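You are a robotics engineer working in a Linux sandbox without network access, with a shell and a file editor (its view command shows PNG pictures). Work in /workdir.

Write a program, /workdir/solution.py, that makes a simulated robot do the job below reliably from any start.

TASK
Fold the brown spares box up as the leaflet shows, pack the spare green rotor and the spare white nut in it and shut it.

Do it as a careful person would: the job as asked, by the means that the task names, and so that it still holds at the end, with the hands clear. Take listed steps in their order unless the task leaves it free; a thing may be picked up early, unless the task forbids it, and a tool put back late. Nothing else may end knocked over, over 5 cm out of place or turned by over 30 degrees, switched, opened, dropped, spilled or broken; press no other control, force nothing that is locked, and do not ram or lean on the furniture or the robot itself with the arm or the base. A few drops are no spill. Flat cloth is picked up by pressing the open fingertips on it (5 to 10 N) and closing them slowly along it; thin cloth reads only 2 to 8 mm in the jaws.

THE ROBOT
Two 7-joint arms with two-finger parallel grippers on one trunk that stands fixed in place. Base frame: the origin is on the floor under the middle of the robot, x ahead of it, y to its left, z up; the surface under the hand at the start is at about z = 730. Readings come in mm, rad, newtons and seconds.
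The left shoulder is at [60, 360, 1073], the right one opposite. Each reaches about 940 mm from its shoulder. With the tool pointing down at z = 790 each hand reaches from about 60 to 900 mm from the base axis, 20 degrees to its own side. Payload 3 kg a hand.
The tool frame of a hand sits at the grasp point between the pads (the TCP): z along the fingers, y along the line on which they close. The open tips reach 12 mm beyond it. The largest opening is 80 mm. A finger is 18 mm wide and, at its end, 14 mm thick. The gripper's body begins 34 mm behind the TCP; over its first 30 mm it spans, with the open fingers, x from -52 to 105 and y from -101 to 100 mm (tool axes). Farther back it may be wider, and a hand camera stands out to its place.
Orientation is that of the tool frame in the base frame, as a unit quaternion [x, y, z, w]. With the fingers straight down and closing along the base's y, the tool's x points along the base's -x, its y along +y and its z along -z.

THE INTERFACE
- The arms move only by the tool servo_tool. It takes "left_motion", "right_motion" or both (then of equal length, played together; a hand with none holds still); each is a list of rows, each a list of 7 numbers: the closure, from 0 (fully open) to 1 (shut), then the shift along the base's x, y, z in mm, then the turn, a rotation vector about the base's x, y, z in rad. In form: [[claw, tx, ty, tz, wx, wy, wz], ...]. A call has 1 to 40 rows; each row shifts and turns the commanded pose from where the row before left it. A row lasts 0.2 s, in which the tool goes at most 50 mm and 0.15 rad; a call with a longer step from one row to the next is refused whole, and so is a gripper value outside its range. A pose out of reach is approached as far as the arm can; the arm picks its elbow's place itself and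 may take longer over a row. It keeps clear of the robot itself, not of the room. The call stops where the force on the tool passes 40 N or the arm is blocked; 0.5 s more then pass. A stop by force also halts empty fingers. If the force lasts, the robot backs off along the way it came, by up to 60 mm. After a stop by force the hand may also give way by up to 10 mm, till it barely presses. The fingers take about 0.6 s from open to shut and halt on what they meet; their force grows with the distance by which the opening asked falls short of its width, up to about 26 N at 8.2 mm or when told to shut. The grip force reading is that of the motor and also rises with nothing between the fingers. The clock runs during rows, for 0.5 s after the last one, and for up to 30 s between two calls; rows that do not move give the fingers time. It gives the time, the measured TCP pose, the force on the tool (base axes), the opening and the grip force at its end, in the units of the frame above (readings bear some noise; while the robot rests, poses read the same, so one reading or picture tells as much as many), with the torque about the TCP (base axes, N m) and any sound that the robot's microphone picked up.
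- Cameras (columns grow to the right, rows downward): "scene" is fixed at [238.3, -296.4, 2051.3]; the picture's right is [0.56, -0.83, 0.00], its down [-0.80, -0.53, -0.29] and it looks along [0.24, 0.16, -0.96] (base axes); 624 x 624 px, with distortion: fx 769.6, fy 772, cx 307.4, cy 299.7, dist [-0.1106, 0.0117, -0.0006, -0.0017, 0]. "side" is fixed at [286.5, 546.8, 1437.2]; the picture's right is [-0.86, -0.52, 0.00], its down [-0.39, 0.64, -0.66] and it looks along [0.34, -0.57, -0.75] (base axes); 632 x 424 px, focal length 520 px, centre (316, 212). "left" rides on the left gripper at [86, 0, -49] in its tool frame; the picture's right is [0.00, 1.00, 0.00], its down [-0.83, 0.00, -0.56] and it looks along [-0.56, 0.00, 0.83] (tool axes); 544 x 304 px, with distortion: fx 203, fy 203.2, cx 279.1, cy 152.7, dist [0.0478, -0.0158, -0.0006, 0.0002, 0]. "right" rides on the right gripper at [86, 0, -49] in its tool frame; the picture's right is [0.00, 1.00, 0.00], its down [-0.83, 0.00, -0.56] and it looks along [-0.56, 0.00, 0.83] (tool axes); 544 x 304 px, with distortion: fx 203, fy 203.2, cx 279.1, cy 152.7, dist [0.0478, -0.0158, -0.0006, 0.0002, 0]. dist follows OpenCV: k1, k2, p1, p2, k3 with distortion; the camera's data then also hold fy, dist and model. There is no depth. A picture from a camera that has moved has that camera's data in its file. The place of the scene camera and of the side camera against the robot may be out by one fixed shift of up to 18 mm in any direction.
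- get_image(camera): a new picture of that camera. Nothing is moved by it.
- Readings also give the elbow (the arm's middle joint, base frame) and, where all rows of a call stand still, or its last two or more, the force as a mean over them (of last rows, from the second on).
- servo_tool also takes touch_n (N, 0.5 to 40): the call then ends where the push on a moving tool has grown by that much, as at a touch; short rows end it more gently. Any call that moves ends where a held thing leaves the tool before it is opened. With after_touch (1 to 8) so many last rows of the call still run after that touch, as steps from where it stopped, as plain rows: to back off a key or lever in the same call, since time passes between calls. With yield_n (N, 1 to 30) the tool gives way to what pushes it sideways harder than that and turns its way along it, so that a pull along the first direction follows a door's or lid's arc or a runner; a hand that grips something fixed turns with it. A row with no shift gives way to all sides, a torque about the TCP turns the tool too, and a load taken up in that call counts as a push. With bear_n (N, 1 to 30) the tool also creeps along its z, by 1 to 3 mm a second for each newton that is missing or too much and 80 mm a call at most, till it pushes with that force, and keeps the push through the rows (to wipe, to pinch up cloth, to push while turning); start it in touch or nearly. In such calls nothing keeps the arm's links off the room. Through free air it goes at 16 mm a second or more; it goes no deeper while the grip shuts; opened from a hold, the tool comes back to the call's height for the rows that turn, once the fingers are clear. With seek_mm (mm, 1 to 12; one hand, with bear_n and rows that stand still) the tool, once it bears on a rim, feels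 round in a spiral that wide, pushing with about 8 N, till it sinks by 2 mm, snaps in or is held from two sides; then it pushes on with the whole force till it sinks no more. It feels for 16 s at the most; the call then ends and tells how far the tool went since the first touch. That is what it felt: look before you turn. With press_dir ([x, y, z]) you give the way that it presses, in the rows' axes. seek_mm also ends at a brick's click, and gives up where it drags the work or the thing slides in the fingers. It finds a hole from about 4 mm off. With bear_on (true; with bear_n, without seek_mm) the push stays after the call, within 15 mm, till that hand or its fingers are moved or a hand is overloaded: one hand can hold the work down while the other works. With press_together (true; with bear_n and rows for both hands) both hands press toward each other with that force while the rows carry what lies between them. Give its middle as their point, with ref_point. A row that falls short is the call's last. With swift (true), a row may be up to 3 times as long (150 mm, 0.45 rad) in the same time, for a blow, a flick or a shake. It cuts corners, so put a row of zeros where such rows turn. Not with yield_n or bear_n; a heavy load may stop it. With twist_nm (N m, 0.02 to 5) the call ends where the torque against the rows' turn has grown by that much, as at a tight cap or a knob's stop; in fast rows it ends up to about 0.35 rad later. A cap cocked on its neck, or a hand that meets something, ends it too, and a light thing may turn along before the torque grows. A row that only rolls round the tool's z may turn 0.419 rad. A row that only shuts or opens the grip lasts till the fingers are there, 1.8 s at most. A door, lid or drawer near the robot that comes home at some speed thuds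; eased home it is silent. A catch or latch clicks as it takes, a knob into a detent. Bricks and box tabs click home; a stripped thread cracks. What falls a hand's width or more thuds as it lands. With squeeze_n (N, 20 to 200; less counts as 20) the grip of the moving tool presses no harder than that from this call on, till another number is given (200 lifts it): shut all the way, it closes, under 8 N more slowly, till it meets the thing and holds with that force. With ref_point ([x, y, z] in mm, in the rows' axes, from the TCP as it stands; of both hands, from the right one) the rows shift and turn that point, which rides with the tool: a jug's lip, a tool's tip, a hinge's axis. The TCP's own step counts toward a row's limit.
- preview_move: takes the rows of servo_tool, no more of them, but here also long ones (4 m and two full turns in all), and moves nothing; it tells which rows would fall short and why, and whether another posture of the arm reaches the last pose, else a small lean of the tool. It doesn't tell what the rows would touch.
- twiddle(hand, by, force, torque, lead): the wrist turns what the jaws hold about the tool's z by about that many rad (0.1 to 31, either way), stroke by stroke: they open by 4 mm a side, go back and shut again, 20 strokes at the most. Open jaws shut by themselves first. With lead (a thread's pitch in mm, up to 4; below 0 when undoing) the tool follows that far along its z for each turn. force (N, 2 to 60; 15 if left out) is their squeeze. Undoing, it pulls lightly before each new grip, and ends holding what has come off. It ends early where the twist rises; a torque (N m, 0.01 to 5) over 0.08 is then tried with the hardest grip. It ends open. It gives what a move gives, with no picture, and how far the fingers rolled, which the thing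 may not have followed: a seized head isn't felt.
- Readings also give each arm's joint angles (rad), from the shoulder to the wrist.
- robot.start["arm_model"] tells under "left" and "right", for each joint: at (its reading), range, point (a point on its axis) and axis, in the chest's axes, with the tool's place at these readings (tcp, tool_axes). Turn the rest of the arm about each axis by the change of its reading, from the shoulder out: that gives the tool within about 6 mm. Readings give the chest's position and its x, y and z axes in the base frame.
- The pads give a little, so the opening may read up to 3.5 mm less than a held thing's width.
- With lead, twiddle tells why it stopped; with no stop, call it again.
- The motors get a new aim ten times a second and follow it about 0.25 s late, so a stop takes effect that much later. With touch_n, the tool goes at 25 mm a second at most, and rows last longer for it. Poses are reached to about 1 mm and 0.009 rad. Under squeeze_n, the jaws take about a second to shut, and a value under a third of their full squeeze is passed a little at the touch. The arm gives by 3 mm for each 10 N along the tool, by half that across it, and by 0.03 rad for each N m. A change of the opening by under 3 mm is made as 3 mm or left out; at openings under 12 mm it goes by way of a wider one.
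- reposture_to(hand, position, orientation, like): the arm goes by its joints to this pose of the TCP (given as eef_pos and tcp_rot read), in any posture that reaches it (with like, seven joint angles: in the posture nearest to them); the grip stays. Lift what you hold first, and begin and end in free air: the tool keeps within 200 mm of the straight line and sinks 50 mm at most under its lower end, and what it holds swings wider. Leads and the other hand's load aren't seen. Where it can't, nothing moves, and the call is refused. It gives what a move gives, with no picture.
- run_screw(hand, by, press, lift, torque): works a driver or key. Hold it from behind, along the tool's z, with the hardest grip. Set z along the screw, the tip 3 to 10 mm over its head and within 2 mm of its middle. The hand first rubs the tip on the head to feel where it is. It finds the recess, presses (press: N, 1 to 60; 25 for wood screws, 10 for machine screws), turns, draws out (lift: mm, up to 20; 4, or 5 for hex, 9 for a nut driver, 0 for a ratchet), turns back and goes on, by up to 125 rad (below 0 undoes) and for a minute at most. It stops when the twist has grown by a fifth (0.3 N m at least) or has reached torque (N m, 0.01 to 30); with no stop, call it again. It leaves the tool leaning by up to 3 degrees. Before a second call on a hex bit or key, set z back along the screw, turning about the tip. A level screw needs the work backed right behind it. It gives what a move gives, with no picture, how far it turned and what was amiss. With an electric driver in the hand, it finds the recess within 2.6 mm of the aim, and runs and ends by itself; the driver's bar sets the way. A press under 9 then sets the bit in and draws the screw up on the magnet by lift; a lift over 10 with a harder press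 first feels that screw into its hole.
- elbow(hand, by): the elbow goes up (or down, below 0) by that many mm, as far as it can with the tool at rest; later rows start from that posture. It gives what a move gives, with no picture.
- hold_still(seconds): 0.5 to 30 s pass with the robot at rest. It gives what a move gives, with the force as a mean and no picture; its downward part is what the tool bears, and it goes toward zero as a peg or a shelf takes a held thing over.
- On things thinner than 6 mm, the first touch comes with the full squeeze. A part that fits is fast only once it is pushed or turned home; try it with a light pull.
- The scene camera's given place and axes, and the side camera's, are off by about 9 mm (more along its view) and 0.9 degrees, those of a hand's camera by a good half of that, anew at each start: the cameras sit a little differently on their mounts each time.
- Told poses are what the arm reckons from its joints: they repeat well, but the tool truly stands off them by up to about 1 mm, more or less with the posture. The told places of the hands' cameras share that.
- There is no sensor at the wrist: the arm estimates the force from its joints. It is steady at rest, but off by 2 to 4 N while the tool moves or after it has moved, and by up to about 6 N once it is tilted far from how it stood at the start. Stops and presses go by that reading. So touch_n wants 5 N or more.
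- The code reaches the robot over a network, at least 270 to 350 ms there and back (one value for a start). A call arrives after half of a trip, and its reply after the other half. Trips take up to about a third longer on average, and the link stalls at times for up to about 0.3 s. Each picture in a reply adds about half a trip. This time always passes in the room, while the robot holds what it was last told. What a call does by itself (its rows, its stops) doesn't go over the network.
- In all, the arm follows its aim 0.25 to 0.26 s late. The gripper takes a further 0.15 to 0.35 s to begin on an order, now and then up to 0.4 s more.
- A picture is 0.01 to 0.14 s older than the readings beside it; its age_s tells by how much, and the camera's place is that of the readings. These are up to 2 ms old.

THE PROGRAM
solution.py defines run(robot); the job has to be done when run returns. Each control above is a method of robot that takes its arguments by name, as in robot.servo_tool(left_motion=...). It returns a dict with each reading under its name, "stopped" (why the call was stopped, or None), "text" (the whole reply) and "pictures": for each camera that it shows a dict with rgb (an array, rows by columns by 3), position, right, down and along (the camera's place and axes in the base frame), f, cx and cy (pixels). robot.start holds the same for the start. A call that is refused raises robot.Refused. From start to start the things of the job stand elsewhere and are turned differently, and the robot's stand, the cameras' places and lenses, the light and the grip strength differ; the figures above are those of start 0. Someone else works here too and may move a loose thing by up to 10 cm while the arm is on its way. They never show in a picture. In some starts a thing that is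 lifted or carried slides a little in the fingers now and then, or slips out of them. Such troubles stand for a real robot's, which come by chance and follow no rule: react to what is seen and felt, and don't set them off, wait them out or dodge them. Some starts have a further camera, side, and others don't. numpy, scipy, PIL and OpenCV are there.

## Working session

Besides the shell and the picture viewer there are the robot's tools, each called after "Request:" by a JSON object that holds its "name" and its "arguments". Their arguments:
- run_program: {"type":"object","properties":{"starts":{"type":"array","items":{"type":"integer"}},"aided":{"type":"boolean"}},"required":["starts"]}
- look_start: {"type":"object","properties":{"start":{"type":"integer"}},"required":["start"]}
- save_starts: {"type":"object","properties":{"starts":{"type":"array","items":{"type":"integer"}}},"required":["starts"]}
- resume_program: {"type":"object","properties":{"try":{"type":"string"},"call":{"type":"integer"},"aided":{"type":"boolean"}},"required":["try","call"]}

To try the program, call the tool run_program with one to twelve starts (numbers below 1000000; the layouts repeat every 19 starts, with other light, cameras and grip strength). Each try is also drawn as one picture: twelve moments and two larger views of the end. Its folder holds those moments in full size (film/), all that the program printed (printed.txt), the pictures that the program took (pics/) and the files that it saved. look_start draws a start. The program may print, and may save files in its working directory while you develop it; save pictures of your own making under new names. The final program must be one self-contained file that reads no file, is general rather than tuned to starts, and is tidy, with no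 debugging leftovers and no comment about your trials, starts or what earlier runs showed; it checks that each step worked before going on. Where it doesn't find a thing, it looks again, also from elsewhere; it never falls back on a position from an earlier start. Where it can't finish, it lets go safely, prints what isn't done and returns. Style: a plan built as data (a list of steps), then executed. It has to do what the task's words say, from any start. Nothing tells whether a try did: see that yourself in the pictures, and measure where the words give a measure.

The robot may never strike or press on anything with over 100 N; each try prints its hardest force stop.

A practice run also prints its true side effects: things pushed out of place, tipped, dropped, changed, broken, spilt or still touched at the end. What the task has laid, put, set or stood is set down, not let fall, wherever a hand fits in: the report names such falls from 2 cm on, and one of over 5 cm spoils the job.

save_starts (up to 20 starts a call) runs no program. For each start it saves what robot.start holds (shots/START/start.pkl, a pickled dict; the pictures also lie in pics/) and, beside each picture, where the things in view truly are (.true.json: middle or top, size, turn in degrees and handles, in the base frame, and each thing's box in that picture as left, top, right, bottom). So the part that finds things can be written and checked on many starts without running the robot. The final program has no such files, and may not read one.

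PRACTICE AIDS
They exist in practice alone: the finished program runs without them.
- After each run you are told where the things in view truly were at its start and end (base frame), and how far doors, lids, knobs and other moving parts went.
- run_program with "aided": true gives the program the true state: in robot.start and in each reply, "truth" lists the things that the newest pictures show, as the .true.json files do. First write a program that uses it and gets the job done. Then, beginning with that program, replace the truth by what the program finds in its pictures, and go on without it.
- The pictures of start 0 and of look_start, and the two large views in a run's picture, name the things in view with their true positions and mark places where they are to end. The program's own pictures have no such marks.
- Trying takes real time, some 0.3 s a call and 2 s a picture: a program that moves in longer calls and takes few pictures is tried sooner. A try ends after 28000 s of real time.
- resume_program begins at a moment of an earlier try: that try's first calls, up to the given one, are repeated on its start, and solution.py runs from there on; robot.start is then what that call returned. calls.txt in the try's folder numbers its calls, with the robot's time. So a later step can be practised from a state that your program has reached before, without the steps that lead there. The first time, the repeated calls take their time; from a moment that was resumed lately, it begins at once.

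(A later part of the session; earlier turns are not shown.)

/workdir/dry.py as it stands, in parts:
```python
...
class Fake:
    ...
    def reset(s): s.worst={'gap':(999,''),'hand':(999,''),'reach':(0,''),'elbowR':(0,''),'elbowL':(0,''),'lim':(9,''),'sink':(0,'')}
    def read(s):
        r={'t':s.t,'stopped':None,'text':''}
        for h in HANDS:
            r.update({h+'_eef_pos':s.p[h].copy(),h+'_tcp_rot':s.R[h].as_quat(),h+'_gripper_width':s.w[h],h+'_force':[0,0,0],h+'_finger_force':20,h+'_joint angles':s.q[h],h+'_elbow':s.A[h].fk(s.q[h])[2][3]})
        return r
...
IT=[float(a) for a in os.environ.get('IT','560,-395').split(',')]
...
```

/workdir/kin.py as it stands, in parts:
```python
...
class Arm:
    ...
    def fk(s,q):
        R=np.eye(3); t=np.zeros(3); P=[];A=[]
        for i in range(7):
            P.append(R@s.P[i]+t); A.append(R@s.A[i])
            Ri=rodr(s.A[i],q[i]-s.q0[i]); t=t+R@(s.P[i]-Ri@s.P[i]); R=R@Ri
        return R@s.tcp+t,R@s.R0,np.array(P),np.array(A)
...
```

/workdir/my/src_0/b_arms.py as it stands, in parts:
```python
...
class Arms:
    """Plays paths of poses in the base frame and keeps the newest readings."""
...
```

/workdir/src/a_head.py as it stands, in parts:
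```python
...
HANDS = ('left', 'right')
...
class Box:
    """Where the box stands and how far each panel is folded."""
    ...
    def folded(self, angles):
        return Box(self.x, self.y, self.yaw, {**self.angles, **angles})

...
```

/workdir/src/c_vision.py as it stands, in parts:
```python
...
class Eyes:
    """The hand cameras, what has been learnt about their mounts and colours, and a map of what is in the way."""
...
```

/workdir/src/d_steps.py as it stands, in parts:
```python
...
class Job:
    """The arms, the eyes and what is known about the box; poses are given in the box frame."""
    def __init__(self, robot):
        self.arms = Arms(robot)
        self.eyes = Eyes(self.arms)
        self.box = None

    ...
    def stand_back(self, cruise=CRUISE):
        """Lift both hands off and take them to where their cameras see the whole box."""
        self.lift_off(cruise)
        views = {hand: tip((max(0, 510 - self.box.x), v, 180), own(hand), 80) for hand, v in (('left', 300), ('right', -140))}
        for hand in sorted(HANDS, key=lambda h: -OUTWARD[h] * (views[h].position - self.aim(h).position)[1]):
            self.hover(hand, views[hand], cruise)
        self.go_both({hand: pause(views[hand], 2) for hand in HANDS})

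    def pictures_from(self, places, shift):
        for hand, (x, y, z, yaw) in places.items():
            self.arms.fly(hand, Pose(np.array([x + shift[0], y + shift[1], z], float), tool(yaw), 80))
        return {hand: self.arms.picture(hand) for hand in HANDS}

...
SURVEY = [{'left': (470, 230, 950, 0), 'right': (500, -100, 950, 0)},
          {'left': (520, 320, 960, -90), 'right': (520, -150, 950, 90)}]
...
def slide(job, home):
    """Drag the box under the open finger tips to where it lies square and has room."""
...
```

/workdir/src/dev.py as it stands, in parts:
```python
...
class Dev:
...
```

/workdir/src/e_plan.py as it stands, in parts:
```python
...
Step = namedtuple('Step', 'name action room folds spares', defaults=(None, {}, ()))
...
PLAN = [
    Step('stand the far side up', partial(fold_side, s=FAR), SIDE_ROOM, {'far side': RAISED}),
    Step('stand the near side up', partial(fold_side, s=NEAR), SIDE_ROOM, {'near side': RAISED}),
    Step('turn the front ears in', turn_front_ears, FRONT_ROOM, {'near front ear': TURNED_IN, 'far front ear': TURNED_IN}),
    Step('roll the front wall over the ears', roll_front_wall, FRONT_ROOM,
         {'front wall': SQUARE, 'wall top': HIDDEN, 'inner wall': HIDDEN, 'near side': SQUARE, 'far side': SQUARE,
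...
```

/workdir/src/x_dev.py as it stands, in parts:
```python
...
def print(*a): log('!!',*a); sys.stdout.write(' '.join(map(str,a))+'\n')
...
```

View /workdir/start0/pics/000_scene.png

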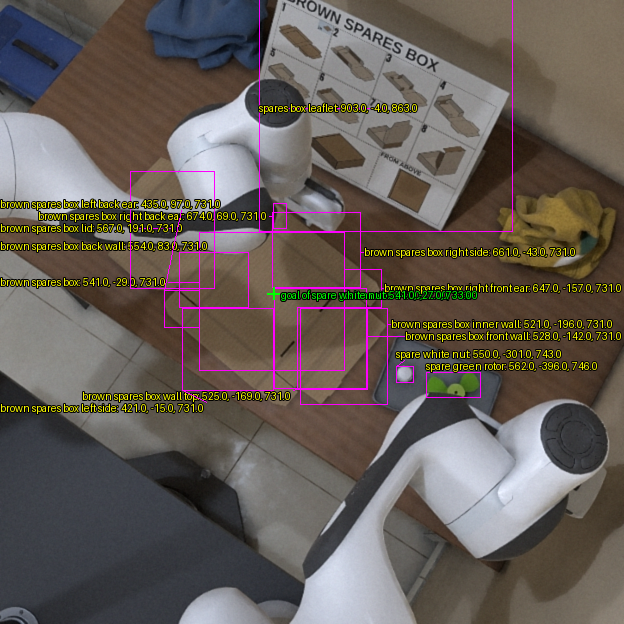

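Request:
{"name": "run_program", "arguments": {"starts": [0,5], "aided": true}}

```text
start 0: the program crashed; ended at 4 s after 1 calls; force stops 0; side effects: none; picture: runs/079_start0/film.png
truly, at the start (base frame, mm): brown spares box middle [541.0, -29.0, 731.0], turned -7.0 degrees; spare green rotor middle [562.0, -396.0, 746.0], turned -139.0 degrees; brown spares box inside top [541.0, -27.0, 733.0], turned -7.0 degrees; spare white nut middle [550.0, -301.0, 743.0], turned -169.0 degrees; brown spares box right side middle [661.0, -43.0, 731.0], turned to 0.0 degrees (shut 90.0, open 0.0); brown spares box right back ear middle [674.0, 69.0, 731.0], turned to 0.0 degrees (shut 90.0, open 0.0); brown spares box back wall middle [554.0, 83.0, 731.0], turned to -0.0 degrees (shut 90.0, open 0.0); brown spares box right front ear middle [647.0, -157.0, 731.0], turned to -0.0 degrees (shut 90.0, open 0.0); brown spares box front wall middle [528.0, -142.0, 731.0], turned to -0.0 degrees (shut 90.0, open 0.0); brown spares box wall top middle [525.0, -169.0, 731.0], turned to -0.0 degrees (shut 90.0, open 0.0); brown spares box left side middle [421.0, -15.0, 731.0], turned to 0.0 degrees (shut 90.0, open 0.0); brown spares box right lid wing middle [677.0, 181.0, 731.0], turned to 0.0 degrees (shut 90.0, open 0.0); spares box leaflet middle [903.0, -4.0, 863.0], turned -87.0 degrees; brown spares box lid middle [567.0, 191.0, 731.0], turned to 0.0 degrees (shut 90.0, open 0.0); brown spares box inner wall middle [521.0, -196.0, 731.0], turned to 0.0 degrees (shut 90.0, open 0.0); brown spares box left back ear middle [435.0, 97.0, 731.0], turned to 0.0 degrees (shut 90.0, open 0.0)
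truly, at the end (base frame, mm): brown spares box middle [541.0, -29.0, 731.0], turned -7.0 degrees; spare green rotor middle [562.0, -396.0, 746.0], turned -139.0 degrees; brown spares box inside top [541.0, -27.0, 733.0], turned -7.0 degrees; spare white nut middle [550.0, -301.0, 743.0], turned -169.0 degrees; brown spares box left lid wing middle [458.0, 207.0, 731.0], turned to 0.0 degrees (shut 90.0, open 0.0); brown spares box lid middle [567.0, 191.0, 731.0], turned to 0.0 degrees (shut 90.0, open 0.0); brown spares box lid flap middle [579.0, 293.0, 731.0], turned to 0.0 degrees (shut 90.0, open 0.0); brown spares box left back ear middle [435.0, 97.0, 731.0], turned to 0.0 degrees (shut 90.0, open 0.0); brown spares box back wall middle [554.0, 83.0, 731.0], turned to -0.0 degrees (shut 90.0, open 0.0); brown spares box right lid wing middle [677.0, 181.0, 731.0], turned to 0.0 degrees (shut 90.0, open 0.0); brown spares box left side middle [421.0, -15.0, 731.0], turned to 0.0 degrees (shut 90.0, open 0.0); brown spares box right back ear middle [674.0, 69.0, 731.0], turned to 0.0 degrees (shut 90.0, open 0.0); grey tray middle [562.0, -362.0, 735.0], turned -169.0 degrees; brown spares box right side middle [661.0, -43.0, 731.0], turned to 0.0 degrees (shut 90.0, open 0.0); brown spares box left front ear middle [408.0, -129.0, 731.0], turned to -0.0 degrees (shut 90.0, open 0.0); brown spares box inner wall middle [521.0, -196.0, 731.0], turned to 0.0 degrees (shut 90.0, open 0.0)
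truly, parts that move: brown spares box right side turns from 90 (shut) to 0 (open) degrees: 0 at the start, 0 to 0 on the way, 0 at the end; brown spares box right back ear turns from 90 (shut) to 0 (open) degrees: 0 at the start, 0 to 0 on the way, 0 at the end; brown spares box back wall turns from 90 (shut) to 0 (open) degrees: -0 at the start, -0 to -0 on the way, -0 at the end; brown spares box right front ear turns from 90 (shut) to 0 (open) degrees: -0 at the start, -0 to -0 on the way, -0 at the end; brown spares box front wall turns from 90 (shut) to 0 (open) degrees: -0 at the start, -0 to -0 on the way, -0 at the end; brown spares box wall top turns from 90 (shut) to 0 (open) degrees: -0 at the start, -0 to -0 on the way, -0 at the end; brown spares box left side turns from 90 (shut) to 0 (open) degrees: 0 at the start, 0 to 0 on the way, 0 at the end; brown spares box right lid wing turns from 90 (shut) to 0 (open) degrees: 0 at the start, 0 to 0 on the way, 0 at the end
Traceback (most recent call last):
  File "solution.py", line 1164, in run
    def run(robot): _run(Spy(robot))
                    ~~~~^^^^^^^^^^^^
  File "solution.py", line 1049, in run
    job.survey()
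    ~~~~~~~~~~^^
  File "solution.py", line 680, in survey
    self.box = self.eyes.calibrate([self.pictures_from(places, shift) for places in SURVEY], Box(530, 2 * shift[1], 0))
                                    ~~~~~~~~~~~~~~~~~~^^^^^^^^^^^^^^^
  File "solution.py", line 674, in pictures_from
    self.arms.fly(hand, Pose(np.array([x + shift[0], y + shift[1], z], float), tool(yaw), 80))
    ~~~~~~~~~~~~~^^^^^^^^^^^^^^^^^^^^^^^^^^^^^^^^^^^^^^^^^^^^^^^^^^^^^^^^^^^^^^^^^^^^^^^^^^^^^
  File "solution.py", line 334, in fly
    self.take(self.robot.reposture_to(hand=hand, position=pose.position.tolist(),
              ~~~~~~~~~~~~~~~~~~~~~~~^^^^^^^^^^^^^^^^^^^^^^^^^^^^^^^^^^^^^^^^^^^^
  File "solution.py", line 1092, in reposture_to
    r=s.r.reposture_to(**k); note(r); log('  reposture'); return r
                                      ~~~^^^^^^^^^^^^^^^
  File "solution.py", line 1067, in log
    with open('log.txt','a') as f: print(*a,file=f)
                                   ~~~~~^^^^^^^^^^^
TypeError: print() got an unexpected keyword argument 'file'

start 5: the program crashed; ended at 4 s after 1 calls; force stops 0; side effects: none; picture: runs/079_start5/film.png
truly, at the start (base frame, mm): brown spares box middle [422.0, -3.0, 731.0], turned -21.0 degrees; spare green rotor middle [435.0, -359.0, 746.0], turned 50.0 degrees; brown spares box inside top [423.0, -1.0, 733.0], turned -21.0 degrees; spare white nut middle [461.0, -451.0, 743.0], turned 20.0 degrees; grey tray middle [440.0, -393.0, 735.0], turned 20.0 degrees; brown spares box right back ear middle [575.0, 58.0, 731.0], turned to 0.0 degrees (shut 90.0, open 0.0); brown spares box right side middle [534.0, -47.0, 731.0], turned to 0.0 degrees (shut 90.0, open 0.0); brown spares box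 back wall middle [463.0, 102.0, 731.0], turned to -0.0 degrees (shut 90.0, open 0.0); brown spares box right lid wing middle [607.0, 165.0, 731.0], turned to 0.0 degrees (shut 90.0, open 0.0); spares box leaflet middle [800.0, -19.0, 863.0], turned -82.0 degrees; brown spares box lid middle [503.0, 203.0, 731.0], turned to 0.0 degrees (shut 90.0, open 0.0); brown spares box right front ear middle [492.0, -154.0, 731.0], turned to -0.0 degrees (shut 90.0, open 0.0); brown spares box left back ear middle [351.0, 146.0, 731.0], turned to 0.0 degrees (shut 90.0, open 0.0); brown spares box front wall middle [381.0, -108.0, 731.0], turned to -0.0 degrees (shut 90.0, open 0.0); yellow t-shirt middle [829.0, -403.0, 765.0], its own corners (two of the hem, then the upper outer ends) [[910.0, -407.0, 732.0], [834.0, -426.0, 731.0], [813.0, -304.0, 731.0], [890.0, -476.0, 733.0]], the middle of its top edge [738.0, -350.0, 732.0], 17% lying open; brown spares box left side middle [310.0, 41.0, 731.0], turned to 0.0 degrees (shut 90.0, open 0.0)
truly, at the end (base frame, mm): brown spares box middle [422.0, -3.0, 731.0], turned -21.0 degrees; spare green rotor middle [435.0, -359.0, 746.0], turned 50.0 degrees; brown spares box inside top [423.0, -1.0, 733.0], turned -21.0 degrees; spare white nut middle [461.0, -451.0, 743.0], turned 20.0 degrees; brown spares box lid middle [503.0, 203.0, 731.0], turned to 0.0 degrees (shut 90.0, open 0.0); brown spares box left lid wing middle [401.0, 246.0, 731.0], turned to 0.0 degrees (shut 90.0, open 0.0); brown spares box lid flap middle [541.0, 299.0, 731.0], turned to 0.0 degrees (shut 90.0, open 0.0); brown spares box back wall middle [463.0, 102.0, 731.0], turned to -0.0 degrees (shut 90.0, open 0.0); brown spares box left back ear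 middle [351.0, 146.0, 731.0], turned to 0.0 degrees (shut 90.0, open 0.0); brown spares box right lid wing middle [607.0, 165.0, 731.0], turned to 0.0 degrees (shut 90.0, open 0.0); grey tray middle [440.0, -393.0, 735.0], turned 20.0 degrees; brown spares box right back ear middle [575.0, 58.0, 731.0], turned to 0.0 degrees (shut 90.0, open 0.0); brown spares box left side middle [310.0, 41.0, 731.0], turned to 0.0 degrees (shut 90.0, open 0.0); brown spares box right side middle [534.0, -47.0, 731.0], turned to 0.0 degrees (shut 90.0, open 0.0); brown spares box right front ear middle [492.0, -154.0, 731.0], turned to -0.0 degrees (shut 90.0, open 0.0); yellow t-shirt middle [829.0, -403.0, 765.0], its own corners (two of the hem, then the upper outer ends) [[910.0, -407.0, 732.0], [834.0, -426.0, 731.0], [813.0, -304.0, 731.0], [890.0, -476.0, 733.0]], the middle of its top edge [738.0, -350.0, 732.0], 17% lying open
truly, parts that move: brown spares box right back ear turns from 90 (shut) to 0 (open) degrees: 0 at the start, 0 to 0 on the way, 0 at the end; brown spares box right side turns from 90 (shut) to 0 (open) degrees: 0 at the start, 0 to 0 on the way, 0 at the end; brown spares box back wall turns from 90 (shut) to 0 (open) degrees: -0 at the start, -0 to -0 on the way, -0 at the end; brown spares box right lid wing turns from 90 (shut) to 0 (open) degrees: 0 at the start, 0 to 0 on the way, 0 at the end; brown spares box lid turns from 90 (shut) to 0 (open) degrees: 0 at the start, 0 to 0 on the way, 0 at the end; brown spares box right front ear turns from 90 (shut) to 0 (open) degrees: -0 at the start, -0 to -0 on the way, -0 at the end; brown spares box left back ear turns from 90 (shut) to 0 (open) degrees: 0 at the start, 0 to 0 on the way, 0 at the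 end; brown spares box front wall turns from 90 (shut) to 0 (open) degrees: -0 at the start, -0 to -0 on the way, -0 at the end
Traceback (most recent call last):
  File "solution.py", line 1164, in run
    def run(robot): _run(Spy(robot))
                    ~~~~^^^^^^^^^^^^
  File "solution.py", line 1049, in run
    job.survey()
    ~~~~~~~~~~^^
  File "solution.py", line 680, in survey
    self.box = self.eyes.calibrate([self.pictures_from(places, shift) for places in SURVEY], Box(530, 2 * shift[1], 0))
                                    ~~~~~~~~~~~~~~~~~~^^^^^^^^^^^^^^^
  File "solution.py", line 674, in pictures_from
    self.arms.fly(hand, Pose(np.array([x + shift[0], y + shift[1], z], float), tool(yaw), 80))
    ~~~~~~~~~~~~~^^^^^^^^^^^^^^^^^^^^^^^^^^^^^^^^^^^^^^^^^^^^^^^^^^^^^^^^^^^^^^^^^^^^^^^^^^^^^
  File "solution.py", line 334, in fly
    self.take(self.robot.reposture_to(hand=hand, position=pose.position.tolist(),
              ~~~~~~~~~~~~~~~~~~~~~~~^^^^^^^^^^^^^^^^^^^^^^^^^^^^^^^^^^^^^^^^^^^^
  File "solution.py", line 1092, in reposture_to
    r=s.r.reposture_to(**k); note(r); log('  reposture'); return r
                                      ~~~^^^^^^^^^^^^^^^
  File "solution.py", line 1067, in log
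    with open('log.txt','a') as f: print(*a,file=f)
                                   ~~~~~^^^^^^^^^^^
TypeError: print() got an unexpected keyword argument 'file'
```

```bash
cd /workdir && sed -i "s/    with open('log.txt','a') as f: print(\*a,file=f)/    with open('log.txt','a') as f: f.write(' '.join(map(str,a))+'\\\\n')/" src/dev.py && grep -n "log.txt" src/dev.py && cat dry.py && cat kin.py | head -70
```

```text
9:    with open('log.txt','a') as f: f.write(' '.join(map(str,a))+'\n')
"""kinematic dry run of the steps: arm gap, hand gap, elbows, reach, hand-card clearance"""
import numpy; numpy.set_printoptions(precision=0,suppress=True,linewidth=200)
import sys,pickle,numpy as np,traceback
sys.path.insert(0,'/workdir')
import kin,card
src=''.join(open(f'/workdir/src/{p}.py').read() for p in ('a_head','b_arms','d_steps','dev','x_aided'))
exec(compile(src,'sol','exec'))
import os
SPLAY=float(os.environ.get('SP',SPLAY))
st=pickle.load(open('/workdir/shots/0/start.pkl','rb'))
def swivel(A,q,p,R,d):
    pc,Rc,P,Ax=A.fk(q); J=A.jac(pc,P,Ax); J[3:]*=300; n=np.linalg.svd(J)[2][-1]
    if (A.fk(q+1e-3*n)[2][3]-P[3])[1]*d<0: n=-n
    return A.ik(p,R,q+0.06*n,n=2)[0]
import os
EL={'left':float(os.environ.get('EL',520)),'right':float(os.environ.get('ER',-400))}
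class Fake:
    def posture(s):
        for h in HANDS:
            for i in range(80):
                e=EL[h]-s.A[h].fk(s.q[h])[2][3][1]
                if abs(e)<8: break
                s.q[h]=swivel(s.A[h],s.q[h],s.p[h],s.R[h].as_matrix(),np.sign(e))
    def __init__(s):
        s.start=st; s.A=Dev.arms; s.q={h:np.array(st[h+'_joint angles']) for h in HANDS}
        s.p={h:np.array(st[h+'_eef_pos'],float) for h in HANDS}; s.R={h:Rotation.from_quat(st[h+'_tcp_rot']) for h in HANDS}; s.w={h:80. for h in HANDS}; s.t=0; s.reset()
    def reset(s): s.worst={'gap':(999,''),'hand':(999,''),'reach':(0,''),'elbowR':(0,''),'elbowL':(0,''),'lim':(9,''),'sink':(0,'')}
    def read(s):
        r={'t':s.t,'stopped':None,'text':''}
        for h in HANDS:
            r.update({h+'_eef_pos':s.p[h].copy(),h+'_tcp_rot':s.R[h].as_quat(),h+'_gripper_width':s.w[h],h+'_force':[0,0,0],h+'_finger_force':20,h+'_joint angles':s.q[h],h+'_elbow':s.A[h].fk(s.q[h])[2][3]})
        return r
    Refused=KeyError
    def upd(s,key,v,low,note):
        if (v<s.worst[key][0]) if low else (v>s.worst[key][0]): s.worst[key]=(v,note)
    def reposture_to(s,hand,position,orientation,like):
        where='fly'+hand[0]+'<'+[f for f in traceback.extract_stack()[:-1] if f.name not in('fly','hover','reach','<listcomp>')][-1].name
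        h=hand; q0=s.q[h]; p0=s.p[h]; p1=np.array(position); q1=np.array(like); s.t+=2.5
        s.upd('reach',np.linalg.norm(s.A[h].fk(q1)[0]-p1),False,where)
        for k in np.linspace(0,1,9):
            s.q[h]=q0+(q1-q0)*k; p,R,P,_=s.A[h].fk(s.q[h]); s.p[h]=p; s.R[h]=Rotation.from_matrix(R)
            g,nm=kin.arm_gap(s.A,s.q); s.upd('gap',g,True,where+':'+nm); s.upd('elbow'+h[0].upper(),abs(P[3][1]),False,where)
            s.upd('sink',min(p0[2],p1[2])-p[2],False,where)
            if np.linalg.norm(s.p['left']-s.p['right'])<260: s.upd('hand',kin.hand_gap(*[(s.p[h],s.R[h].as_matrix(),s.w[h]) for h in HANDS]),True,where)
        if '-f' in sys.argv: print('   ',where.ljust(16),p1,np.degrees(q1),P[3])
        s.p[h]=p1; s.R[h]=Rotation.from_quat(orientation)
        return s.read()
    def elbow(s,**k): return s.read()
    def servo_tool(s,**k):
        f=[f for f in traceback.extract_stack()[:-1] if f.name not in('go','go_both','play','<listcomp>')][-1]; where=f.name
        hs=[h for h in HANDS if h+'_motion' in k]; n=len(k[hs[0]+'_motion']); s.t+=0.2*n+0.9
        def upd(key,v,low,note=''):
            if (v<s.worst[key][0]) if low else (v>s.worst[key][0]): s.worst[key]=(v,where+note)
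        for i in range(n):
            for h in hs:
                row=k[h+'_motion'][i]; s.p[h]=s.p[h]+row[1:4]; s.R[h]=Rotation.from_rotvec(row[4:])*s.R[h]; s.w[h]=80*(1-row[0])
                s.q[h],e=s.A[h].ik(s.p[h],s.R[h].as_matrix(),s.q[h],n=8); upd('reach',e,False,h[0])
                room=np.minimum(s.q[h]-s.A[h].lim[:,0],s.A[h].lim[:,1]-s.q[h]); upd('lim',room.min()*57,True,f'{h[0]}{room.argmin()+1}')
                upd('elbow'+h[0].upper(),abs(s.A[h].fk(s.q[h])[2][3][1]),False)
            if i%2==0 or i==n-1:
                g,nm=kin.arm_gap(s.A,s.q)
                for h in hs:
                    for j in range(12):
                        if g>8: break
                        q2={**s.q,h:swivel(s.A[h],s.q[h],s.p[h],s.R[h].as_matrix(),OUTWARD[h])}; g2,n2=kin.arm_gap(s.A,q2)
                        if g2<=g: break
                        s.q,g,nm=q2,g2,n2
                upd('gap',g,True,':'+nm)
                if np.linalg.norm(s.p['left']-s.p['right'])<260: upd('hand',kin.hand_gap(*[(s.p[h],s.R[h].as_matrix(),s.w[h]) for h in HANDS]),True)
        return s.read()
def pin(self,hand,point,rotation,opening=80.,at=(0,0),force=25,**k):
    self.reach(hand,tip(point,rotation,opening,at),**k)
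Job.pin=pin
AFTER={'far side':{'far side':80},'near side':{'near side':80},'back wall':{'back wall':21,'lid':14}}
IT=[float(a) for a in os.environ.get('IT','560,-395').split(',')]
Dev.truth.update({'spare green rotor':{'centre':[*IT,746]},'spare white nut':{'centre':[IT[0],IT[1]+60,743]}})
Arms.touch=lambda s,h,d:True
Arms.picture=lambda s,c:None
keep=lambda *a:None
_open=Arms.opening
Arms.opening=lambda s,h:30 if [f for f in traceback.extract_stack() if f.name=='pack'] and s.reading[h+'_gripper_width']<1 and traceback.extract_stack()[-2].name=='pack' else _open(s,h)
def dry(x,y,only=None):
    rob=Fake(); job=Job(rob); Dev.job=job; job.box=Box(x,y,0); job.home=Box(x,y,0); print('--- box',x,y)
    for view in SURVEY: [job.arms.fly(h,Pose(np.array(p,float),tool(yaw),80)) for h,(p,yaw) in view.items()]
    for name,act,args in [('survey',lambda j:0,())]+STEPS[1:]:
        if only and name not in only and name!='survey': continue
        t=rob.t
        act(job,*args); job.stand_back(); job.box.angles.update(AFTER.get(name,{}))
        w=rob.worst; o=''
        for k,lim,low in (('gap',float(os.environ.get('G',45)),1),('hand',12,1),('reach',2,0),('elbowR',410,0),('elbowL',640,0),('lim',5,1),('sink',20,0)):
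            if (w[k][0]<lim if low else w[k][0]>lim): o+=f' {k} {w[k][0]:.0f} ({w[k][1]})'
        if o or '-v' in sys.argv: print(f'{name:11s} {rob.t-t:3.0f}s',o)
        if '-q' in sys.argv: print('     ',*[str(np.degrees(rob.q[h]).round())+str(rob.A[h].fk(rob.q[h])[2][3].round()) for h in HANDS])
        rob.reset()
    print('total',int(rob.t))
if __name__=='__main__':
    only=[a for a in sys.argv[1:] if not a[0].isdigit() and a[0]!='-']
    for a in [a for a in sys.argv[1:] if a[0].isdigit()] or ['420,100','490,20','580,-20']: dry(*map(float,a.split(',')),only)
import numpy as np, pickle
from scipy.spatial.transform import Rotation as Ro
def rodr(a,t):
    K=np.array([[0,-a[2],a[1]],[a[2],0,-a[0]],[-a[1],a[0],0]])
    return np.eye(3)+np.sin(t)*K+(1-np.cos(t))*K@K
class Arm:
    def __init__(s,start,h):
        m=start['arm_model'][h]; c=np.array(start['chest position'])
        s.q0=np.array(m['at']); s.lim=np.array(m['range']); s.P=np.array(m['point'])+c
        s.A=np.array(m['axis']); s.A/=np.linalg.norm(s.A,axis=1)[:,None]
        s.tcp=np.array(m['tcp'])+c; s.R0=Ro.from_matrix(np.array(m['tool_axes']).T).as_matrix()
    def fk(s,q):
        R=np.eye(3); t=np.zeros(3); P=[];A=[]
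        for i in range(7):
            P.append(R@s.P[i]+t); A.append(R@s.A[i])
            Ri=rodr(s.A[i],q[i]-s.q0[i]); t=t+R@(s.P[i]-Ri@s.P[i]); R=R@Ri
        return R@s.tcp+t,R@s.R0,np.array(P),np.array(A)
    def jac(s,p,P,A): return np.r_[np.cross(A,p-P).T,A.T]
    def ik(s,p,R,q,n=60,qpref=None):
        q=np.array(q,float); W=np.r_[1,1,1,300,300,300.]
        for it in range(n):
            pc,Rc,P,A=s.fk(q)
            e=np.r_[p-pc,Ro.from_matrix(R@Rc.T).as_rotvec()]*W
            J=s.jac(pc,P,A)*W[:,None]
            mid=s.lim.mean(1); half=(s.lim[:,1]-s.lim[:,0])/2
            room=half-np.abs(q-mid)
            g=-np.sign(q-mid)*np.maximum(0,0.35-room)*0.6
            if qpref is not None: g=g+0.05*(qpref-q)*np.array([0,0,1,0,0,0,0])
            Ji=J.T@np.linalg.inv(J@J.T+25*np.eye(6))
            dq=Ji@e+(np.eye(7)-Ji@J)@g
            m=np.abs(dq).max()
            if m>0.3: dq*=0.3/m
            q=np.clip(q+dq,s.lim[:,0],s.lim[:,1])
            if np.linalg.norm(e)<0.3 and m<3e-3: break
        return q,np.linalg.norm(e)

def hand_boxes(w=0.):
    """(lo,hi) boxes in the tool frame"""
    g=w/2
    B=[((-9,g,-8),(9,g+14,11.7)),((-9,-g-14,-8),(9,-g,11.7)),
       ((-10.5,g,-34),(10.5,g+26,-8)),((-10.5,-g-26,-34),(10.5,-g,-8)),
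       ((-22,-101,-50),(22,100,-34)),((-32,-103,-112),(32,101,-50)),
       ((-52,-22,-93),(-29,22,-49)),((30,-22,-70),(105,22,-38)),
       ((-40,-40,-160),(40,40,-100))]
    return [(np.array(a,float),np.array(b,float)) for a,b in B]
def box_pts(lo,hi,d=12):
    ax=[np.linspace(lo[i],hi[i],max(2,int((hi[i]-lo[i])/d)+2)) for i in range(3)]
    P=np.stack(np.meshgrid(*ax,indexing='ij'),-1).reshape(-1,3)
    return P[((np.abs(P-lo)<1e-6)|(np.abs(P-hi)<1e-6)).sum(1)>=1]
_c={}
def hand_pts(w):
    k=round(w)
    if k not in _c: _c[k]=np.vstack([box_pts(*b) for b in hand_boxes(w)])
    return _c[k]
def sdf(P,boxes):
    out=np.full(len(P),1e9)
    for lo,hi in boxes:
        q=np.maximum(lo-P,P-hi); out=np.minimum(out,np.linalg.norm(np.maximum(q,0),axis=1)+np.minimum(q.max(1),0))
    return out
def hand_gap(a,b):
    (p,R,w),(p2,R2,w2)=a,b
    d1=sdf((hand_pts(w)@R.T+p-p2)@R2,hand_boxes(w2)).min()
    d2=sdf((hand_pts(w2)@R2.T+p2-p)@R,hand_boxes(w)).min()
    return min(d1,d2)
def segd(a,b,c,d):
    t=np.linspace(0,1,25)[:,None]; P=a+(b-a)*t
    u=d-c; k=np.clip((P-c)@u/max(u@u,1e-9),0,1)[:,None]
    return np.linalg.norm(P-c-u*k,axis=1).min()

def capsules(arm,q,h):
```

```bash
cd /workdir && python3 - <<'E'
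s=open('dry.py').read()
s=s.replace("('a_head','b_arms','d_steps','dev','x_aided')","('a_head','b_arms','c_vision','d_steps','e_plan','dev')")
a=s.index("AFTER={"); b=s.index("if __name__")
s=s[:a]+'''IT=[float(a) for a in os.environ.get('IT','560,-395').split(',')]
Arms.touch=lambda s,h,d:True
Arms.picture=lambda s,c:None
Eyes.view=lambda *a:None
def spot(view,likeness,middle,reach): return np.array([IT[0],IT[1]+(60 if likeness is nut_likeness else 0),middle[2]])
_open=Arms.opening
Arms.opening=lambda s,h:30 if s.reading[h+'_gripper_width']<1 and traceback.extract_stack()[-2].name=='pack' else _open(s,h)
def dry(x,y,only=None):
    rob=Fake(); job=Job(rob); Dev.job=job; job.box=Box(x,y,0); print('--- box',x,y)
    for k,step in enumerate([Step('survey',lambda j:[j.pictures_from(p,(0,0)) for p in SURVEY]),Step('slide',lambda j:slide(j,j.box))]+PLAN):
        name=step.name
        if only and k and not any(o in name for o in only):
            job.box=job.box.folded({n:f.usual for n,f in step.folds.items()}); continue
        t=rob.t
        step.action(job); job.stand_back(); job.box=job.box.folded({n:f.usual for n,f in step.folds.items()})
        w=rob.worst; o=''
        for k,lim,low in (('gap',float(os.environ.get('G',45)),1),('hand',12,1),('reach',2,0),('elbowR',410,0),('elbowL',640,0),('lim',5,1),('sink',20,0)):
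            if (w[k][0]<lim if low else w[k][0]>lim): o+=f' {k} {w[k][0]:.0f} ({w[k][1]})'
        if o or '-v' in sys.argv: print(f'{name[:24]:24s} {rob.t-t:3.0f}s',o)
        if '-q' in sys.argv: print('     ',*[str(np.degrees(rob.q[h]).round())+str(rob.A[h].fk(rob.q[h])[2][3].round()) for h in HANDS])
        rob.reset()
    print('total',int(rob.t))
'''+s[b:]
open('dry.py','w').write(s)
E
sed -i 's/        self.box = None$/        self.box = self.views = None/' src/d_steps.py; ./B; time python3 dry.py 510,20 -v 2>&1 | tail -20
```

```text
--- box 510.0 20.0
survey                    18s  sink 52 (flyl<pictures_from)
slide                     15s 
stand the far side up     36s 
stand the near side up    36s  hand 9 (sweep)
turn the front ears in    34s 
roll the front wall over  70s  hand 3 (roll_front_wall)
turn the back ears in     37s 
bend the far wing up      37s 
bend the near wing up     37s 
bend the flap up          38s 
pack the rotor            29s  sink 29 (flyr<seen_from)
pack the nut              29s  sink 29 (flyr<seen_from)
raise the back wall       32s 
shut the lid              38s  elbowL 655 (shut_lid)
total 484
real	0m10.446s
user	0m9.196s
sys	0m0.081s
```

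Request:
{"name": "run_program", "arguments": {"starts": [5], "aided": true}}

```text
start 5: the program ran to its end; ended at 706 s after 344 calls; force stops 3, the hardest at 40 N; side effects: none; picture: runs/080_start5/film.png
truly, at the start (base frame, mm): brown spares box middle [422.0, -3.0, 731.0], turned -21.0 degrees; spare green rotor middle [435.0, -359.0, 746.0], turned 50.0 degrees; brown spares box inside top [423.0, -1.0, 733.0], turned -21.0 degrees; spare white nut middle [461.0, -451.0, 743.0], turned 20.0 degrees; grey tray middle [440.0, -393.0, 735.0], turned 20.0 degrees; brown spares box right back ear middle [575.0, 58.0, 731.0], turned to 0.0 degrees (shut 90.0, open 0.0); brown spares box right side middle [534.0, -47.0, 731.0], turned to 0.0 degrees (shut 90.0, open 0.0); brown spares box back wall middle [463.0, 102.0, 731.0], turned to -0.0 degrees (shut 90.0, open 0.0); brown spares box right lid wing middle [607.0, 165.0, 731.0], turned to 0.0 degrees (shut 90.0, open 0.0); spares box leaflet middle [800.0, -19.0, 863.0], turned -82.0 degrees; brown spares box lid middle [503.0, 203.0, 731.0], turned to 0.0 degrees (shut 90.0, open 0.0); brown spares box right front ear middle [492.0, -154.0, 731.0], turned to -0.0 degrees (shut 90.0, open 0.0); brown spares box left back ear middle [351.0, 146.0, 731.0], turned to 0.0 degrees (shut 90.0, open 0.0); brown spares box front wall middle [381.0, -108.0, 731.0], turned to -0.0 degrees (shut 90.0, open 0.0); yellow t-shirt middle [829.0, -403.0, 765.0], its own corners (two of the hem, then the upper outer ends) [[910.0, -407.0, 732.0], [834.0, -426.0, 731.0], [813.0, -304.0, 731.0], [890.0, -476.0, 733.0]], the middle of its top edge [738.0, -350.0, 732.0], 17% lying open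; brown spares box left side middle [310.0, 41.0, 731.0], turned to 0.0 degrees (shut 90.0, open 0.0)
truly, at the end (base frame, mm): brown spares box middle [488.0, 19.0, 732.0], turned 0.0 degrees; spare green rotor middle [435.0, -359.0, 746.0], turned 50.0 degrees; brown spares box inside top [488.0, 21.0, 733.0], turned 0.0 degrees; spare white nut middle [461.0, -451.0, 743.0], turned 20.0 degrees; brown spares box wall top middle [488.0, -67.0, 780.0], turned to 87.7 degrees (shut 90.0, open 0.0); brown spares box front wall middle [488.0, -70.0, 756.0], turned to 89.4 degrees (shut 90.0, open 0.0); brown spares box inner wall middle [488.0, -63.0, 756.0], turned to 91.5 degrees (shut 90.0, open 0.0); brown spares box right front ear middle [555.0, -67.0, 756.0], turned to 89.6 degrees (shut 90.0, open 0.0); brown spares box left front ear middle [420.0, -66.0, 756.0], turned to 89.6 degrees (shut 90.0, open 0.0); brown spares box lid flap middle [489.0, 344.0, 732.0], turned to 0.0 degrees (shut 90.0, open 0.0); brown spares box right side middle [585.0, 19.0, 756.0], turned to 89.1 degrees (shut 90.0, open 0.0); brown spares box right lid wing middle [581.0, 243.0, 750.0], turned to 90.8 degrees (shut 90.0, open 0.0); brown spares box left side middle [391.0, 20.0, 756.0], turned to 89.1 degrees (shut 90.0, open 0.0); brown spares box lid middle [489.0, 241.0, 731.0], turned to 0.0 degrees (shut 90.0, open 0.0); brown spares box left lid wing middle [378.0, 244.0, 732.0], turned to 0.2 degrees (shut 90.0, open 0.0); brown spares box right back ear middle [558.0, 105.0, 756.0], turned to 89.9 degrees (shut 90.0, open 0.0)
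truly, parts that move: brown spares box right back ear turns from 90 (shut) to 0 (open) degrees: 0 at the start, -13.4 to 172 on the way, 89.9 at the end; brown spares box right side turns from 90 (shut) to 0 (open) degrees: 0 at the start, 0 to 142.2 on the way, 89.1 at the end; brown spares box back wall turns from 90 (shut) to 0 (open) degrees: -0 at the start, -0.1 to 1.1 on the way, -0 at the end; brown spares box right lid wing turns from 90 (shut) to 0 (open) degrees: 0 at the start, 0 to 172 on the way, 90.8 at the end; brown spares box lid turns from 90 (shut) to 0 (open) degrees: 0 at the start, 0 to 0 on the way, 0 at the end; brown spares box right front ear turns from 90 (shut) to 0 (open) degrees: -0 at the start, -13.5 to 124.7 on the way, 89.6 at the end; brown spares box left back ear turns from 90 (shut) to 0 (open) degrees: 0 at the start, -15.8 to 171.2 on the way, 88.8 at the end; brown spares box front wall turns from 90 (shut) to 0 (open) degrees: -0 at the start, -0 to 90.8 on the way, 89.4 at the end
While trying to bend the near wing up: the left arm has no way there: it found no way there; nothing moved
While trying to bend the near wing up: the left arm has no way there: it found no way there; nothing moved
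While trying to bend the near wing up: the left arm has no way there: it found no way there; nothing moved
While trying to bend the near wing up: the left arm has no way there: it found no way there; nothing moved
Stopped: could not bend the near wing up. Not done: bend the near wing up; bend the flap up; pack the rotor; pack the nut; raise the back wall; shut the lid.
```

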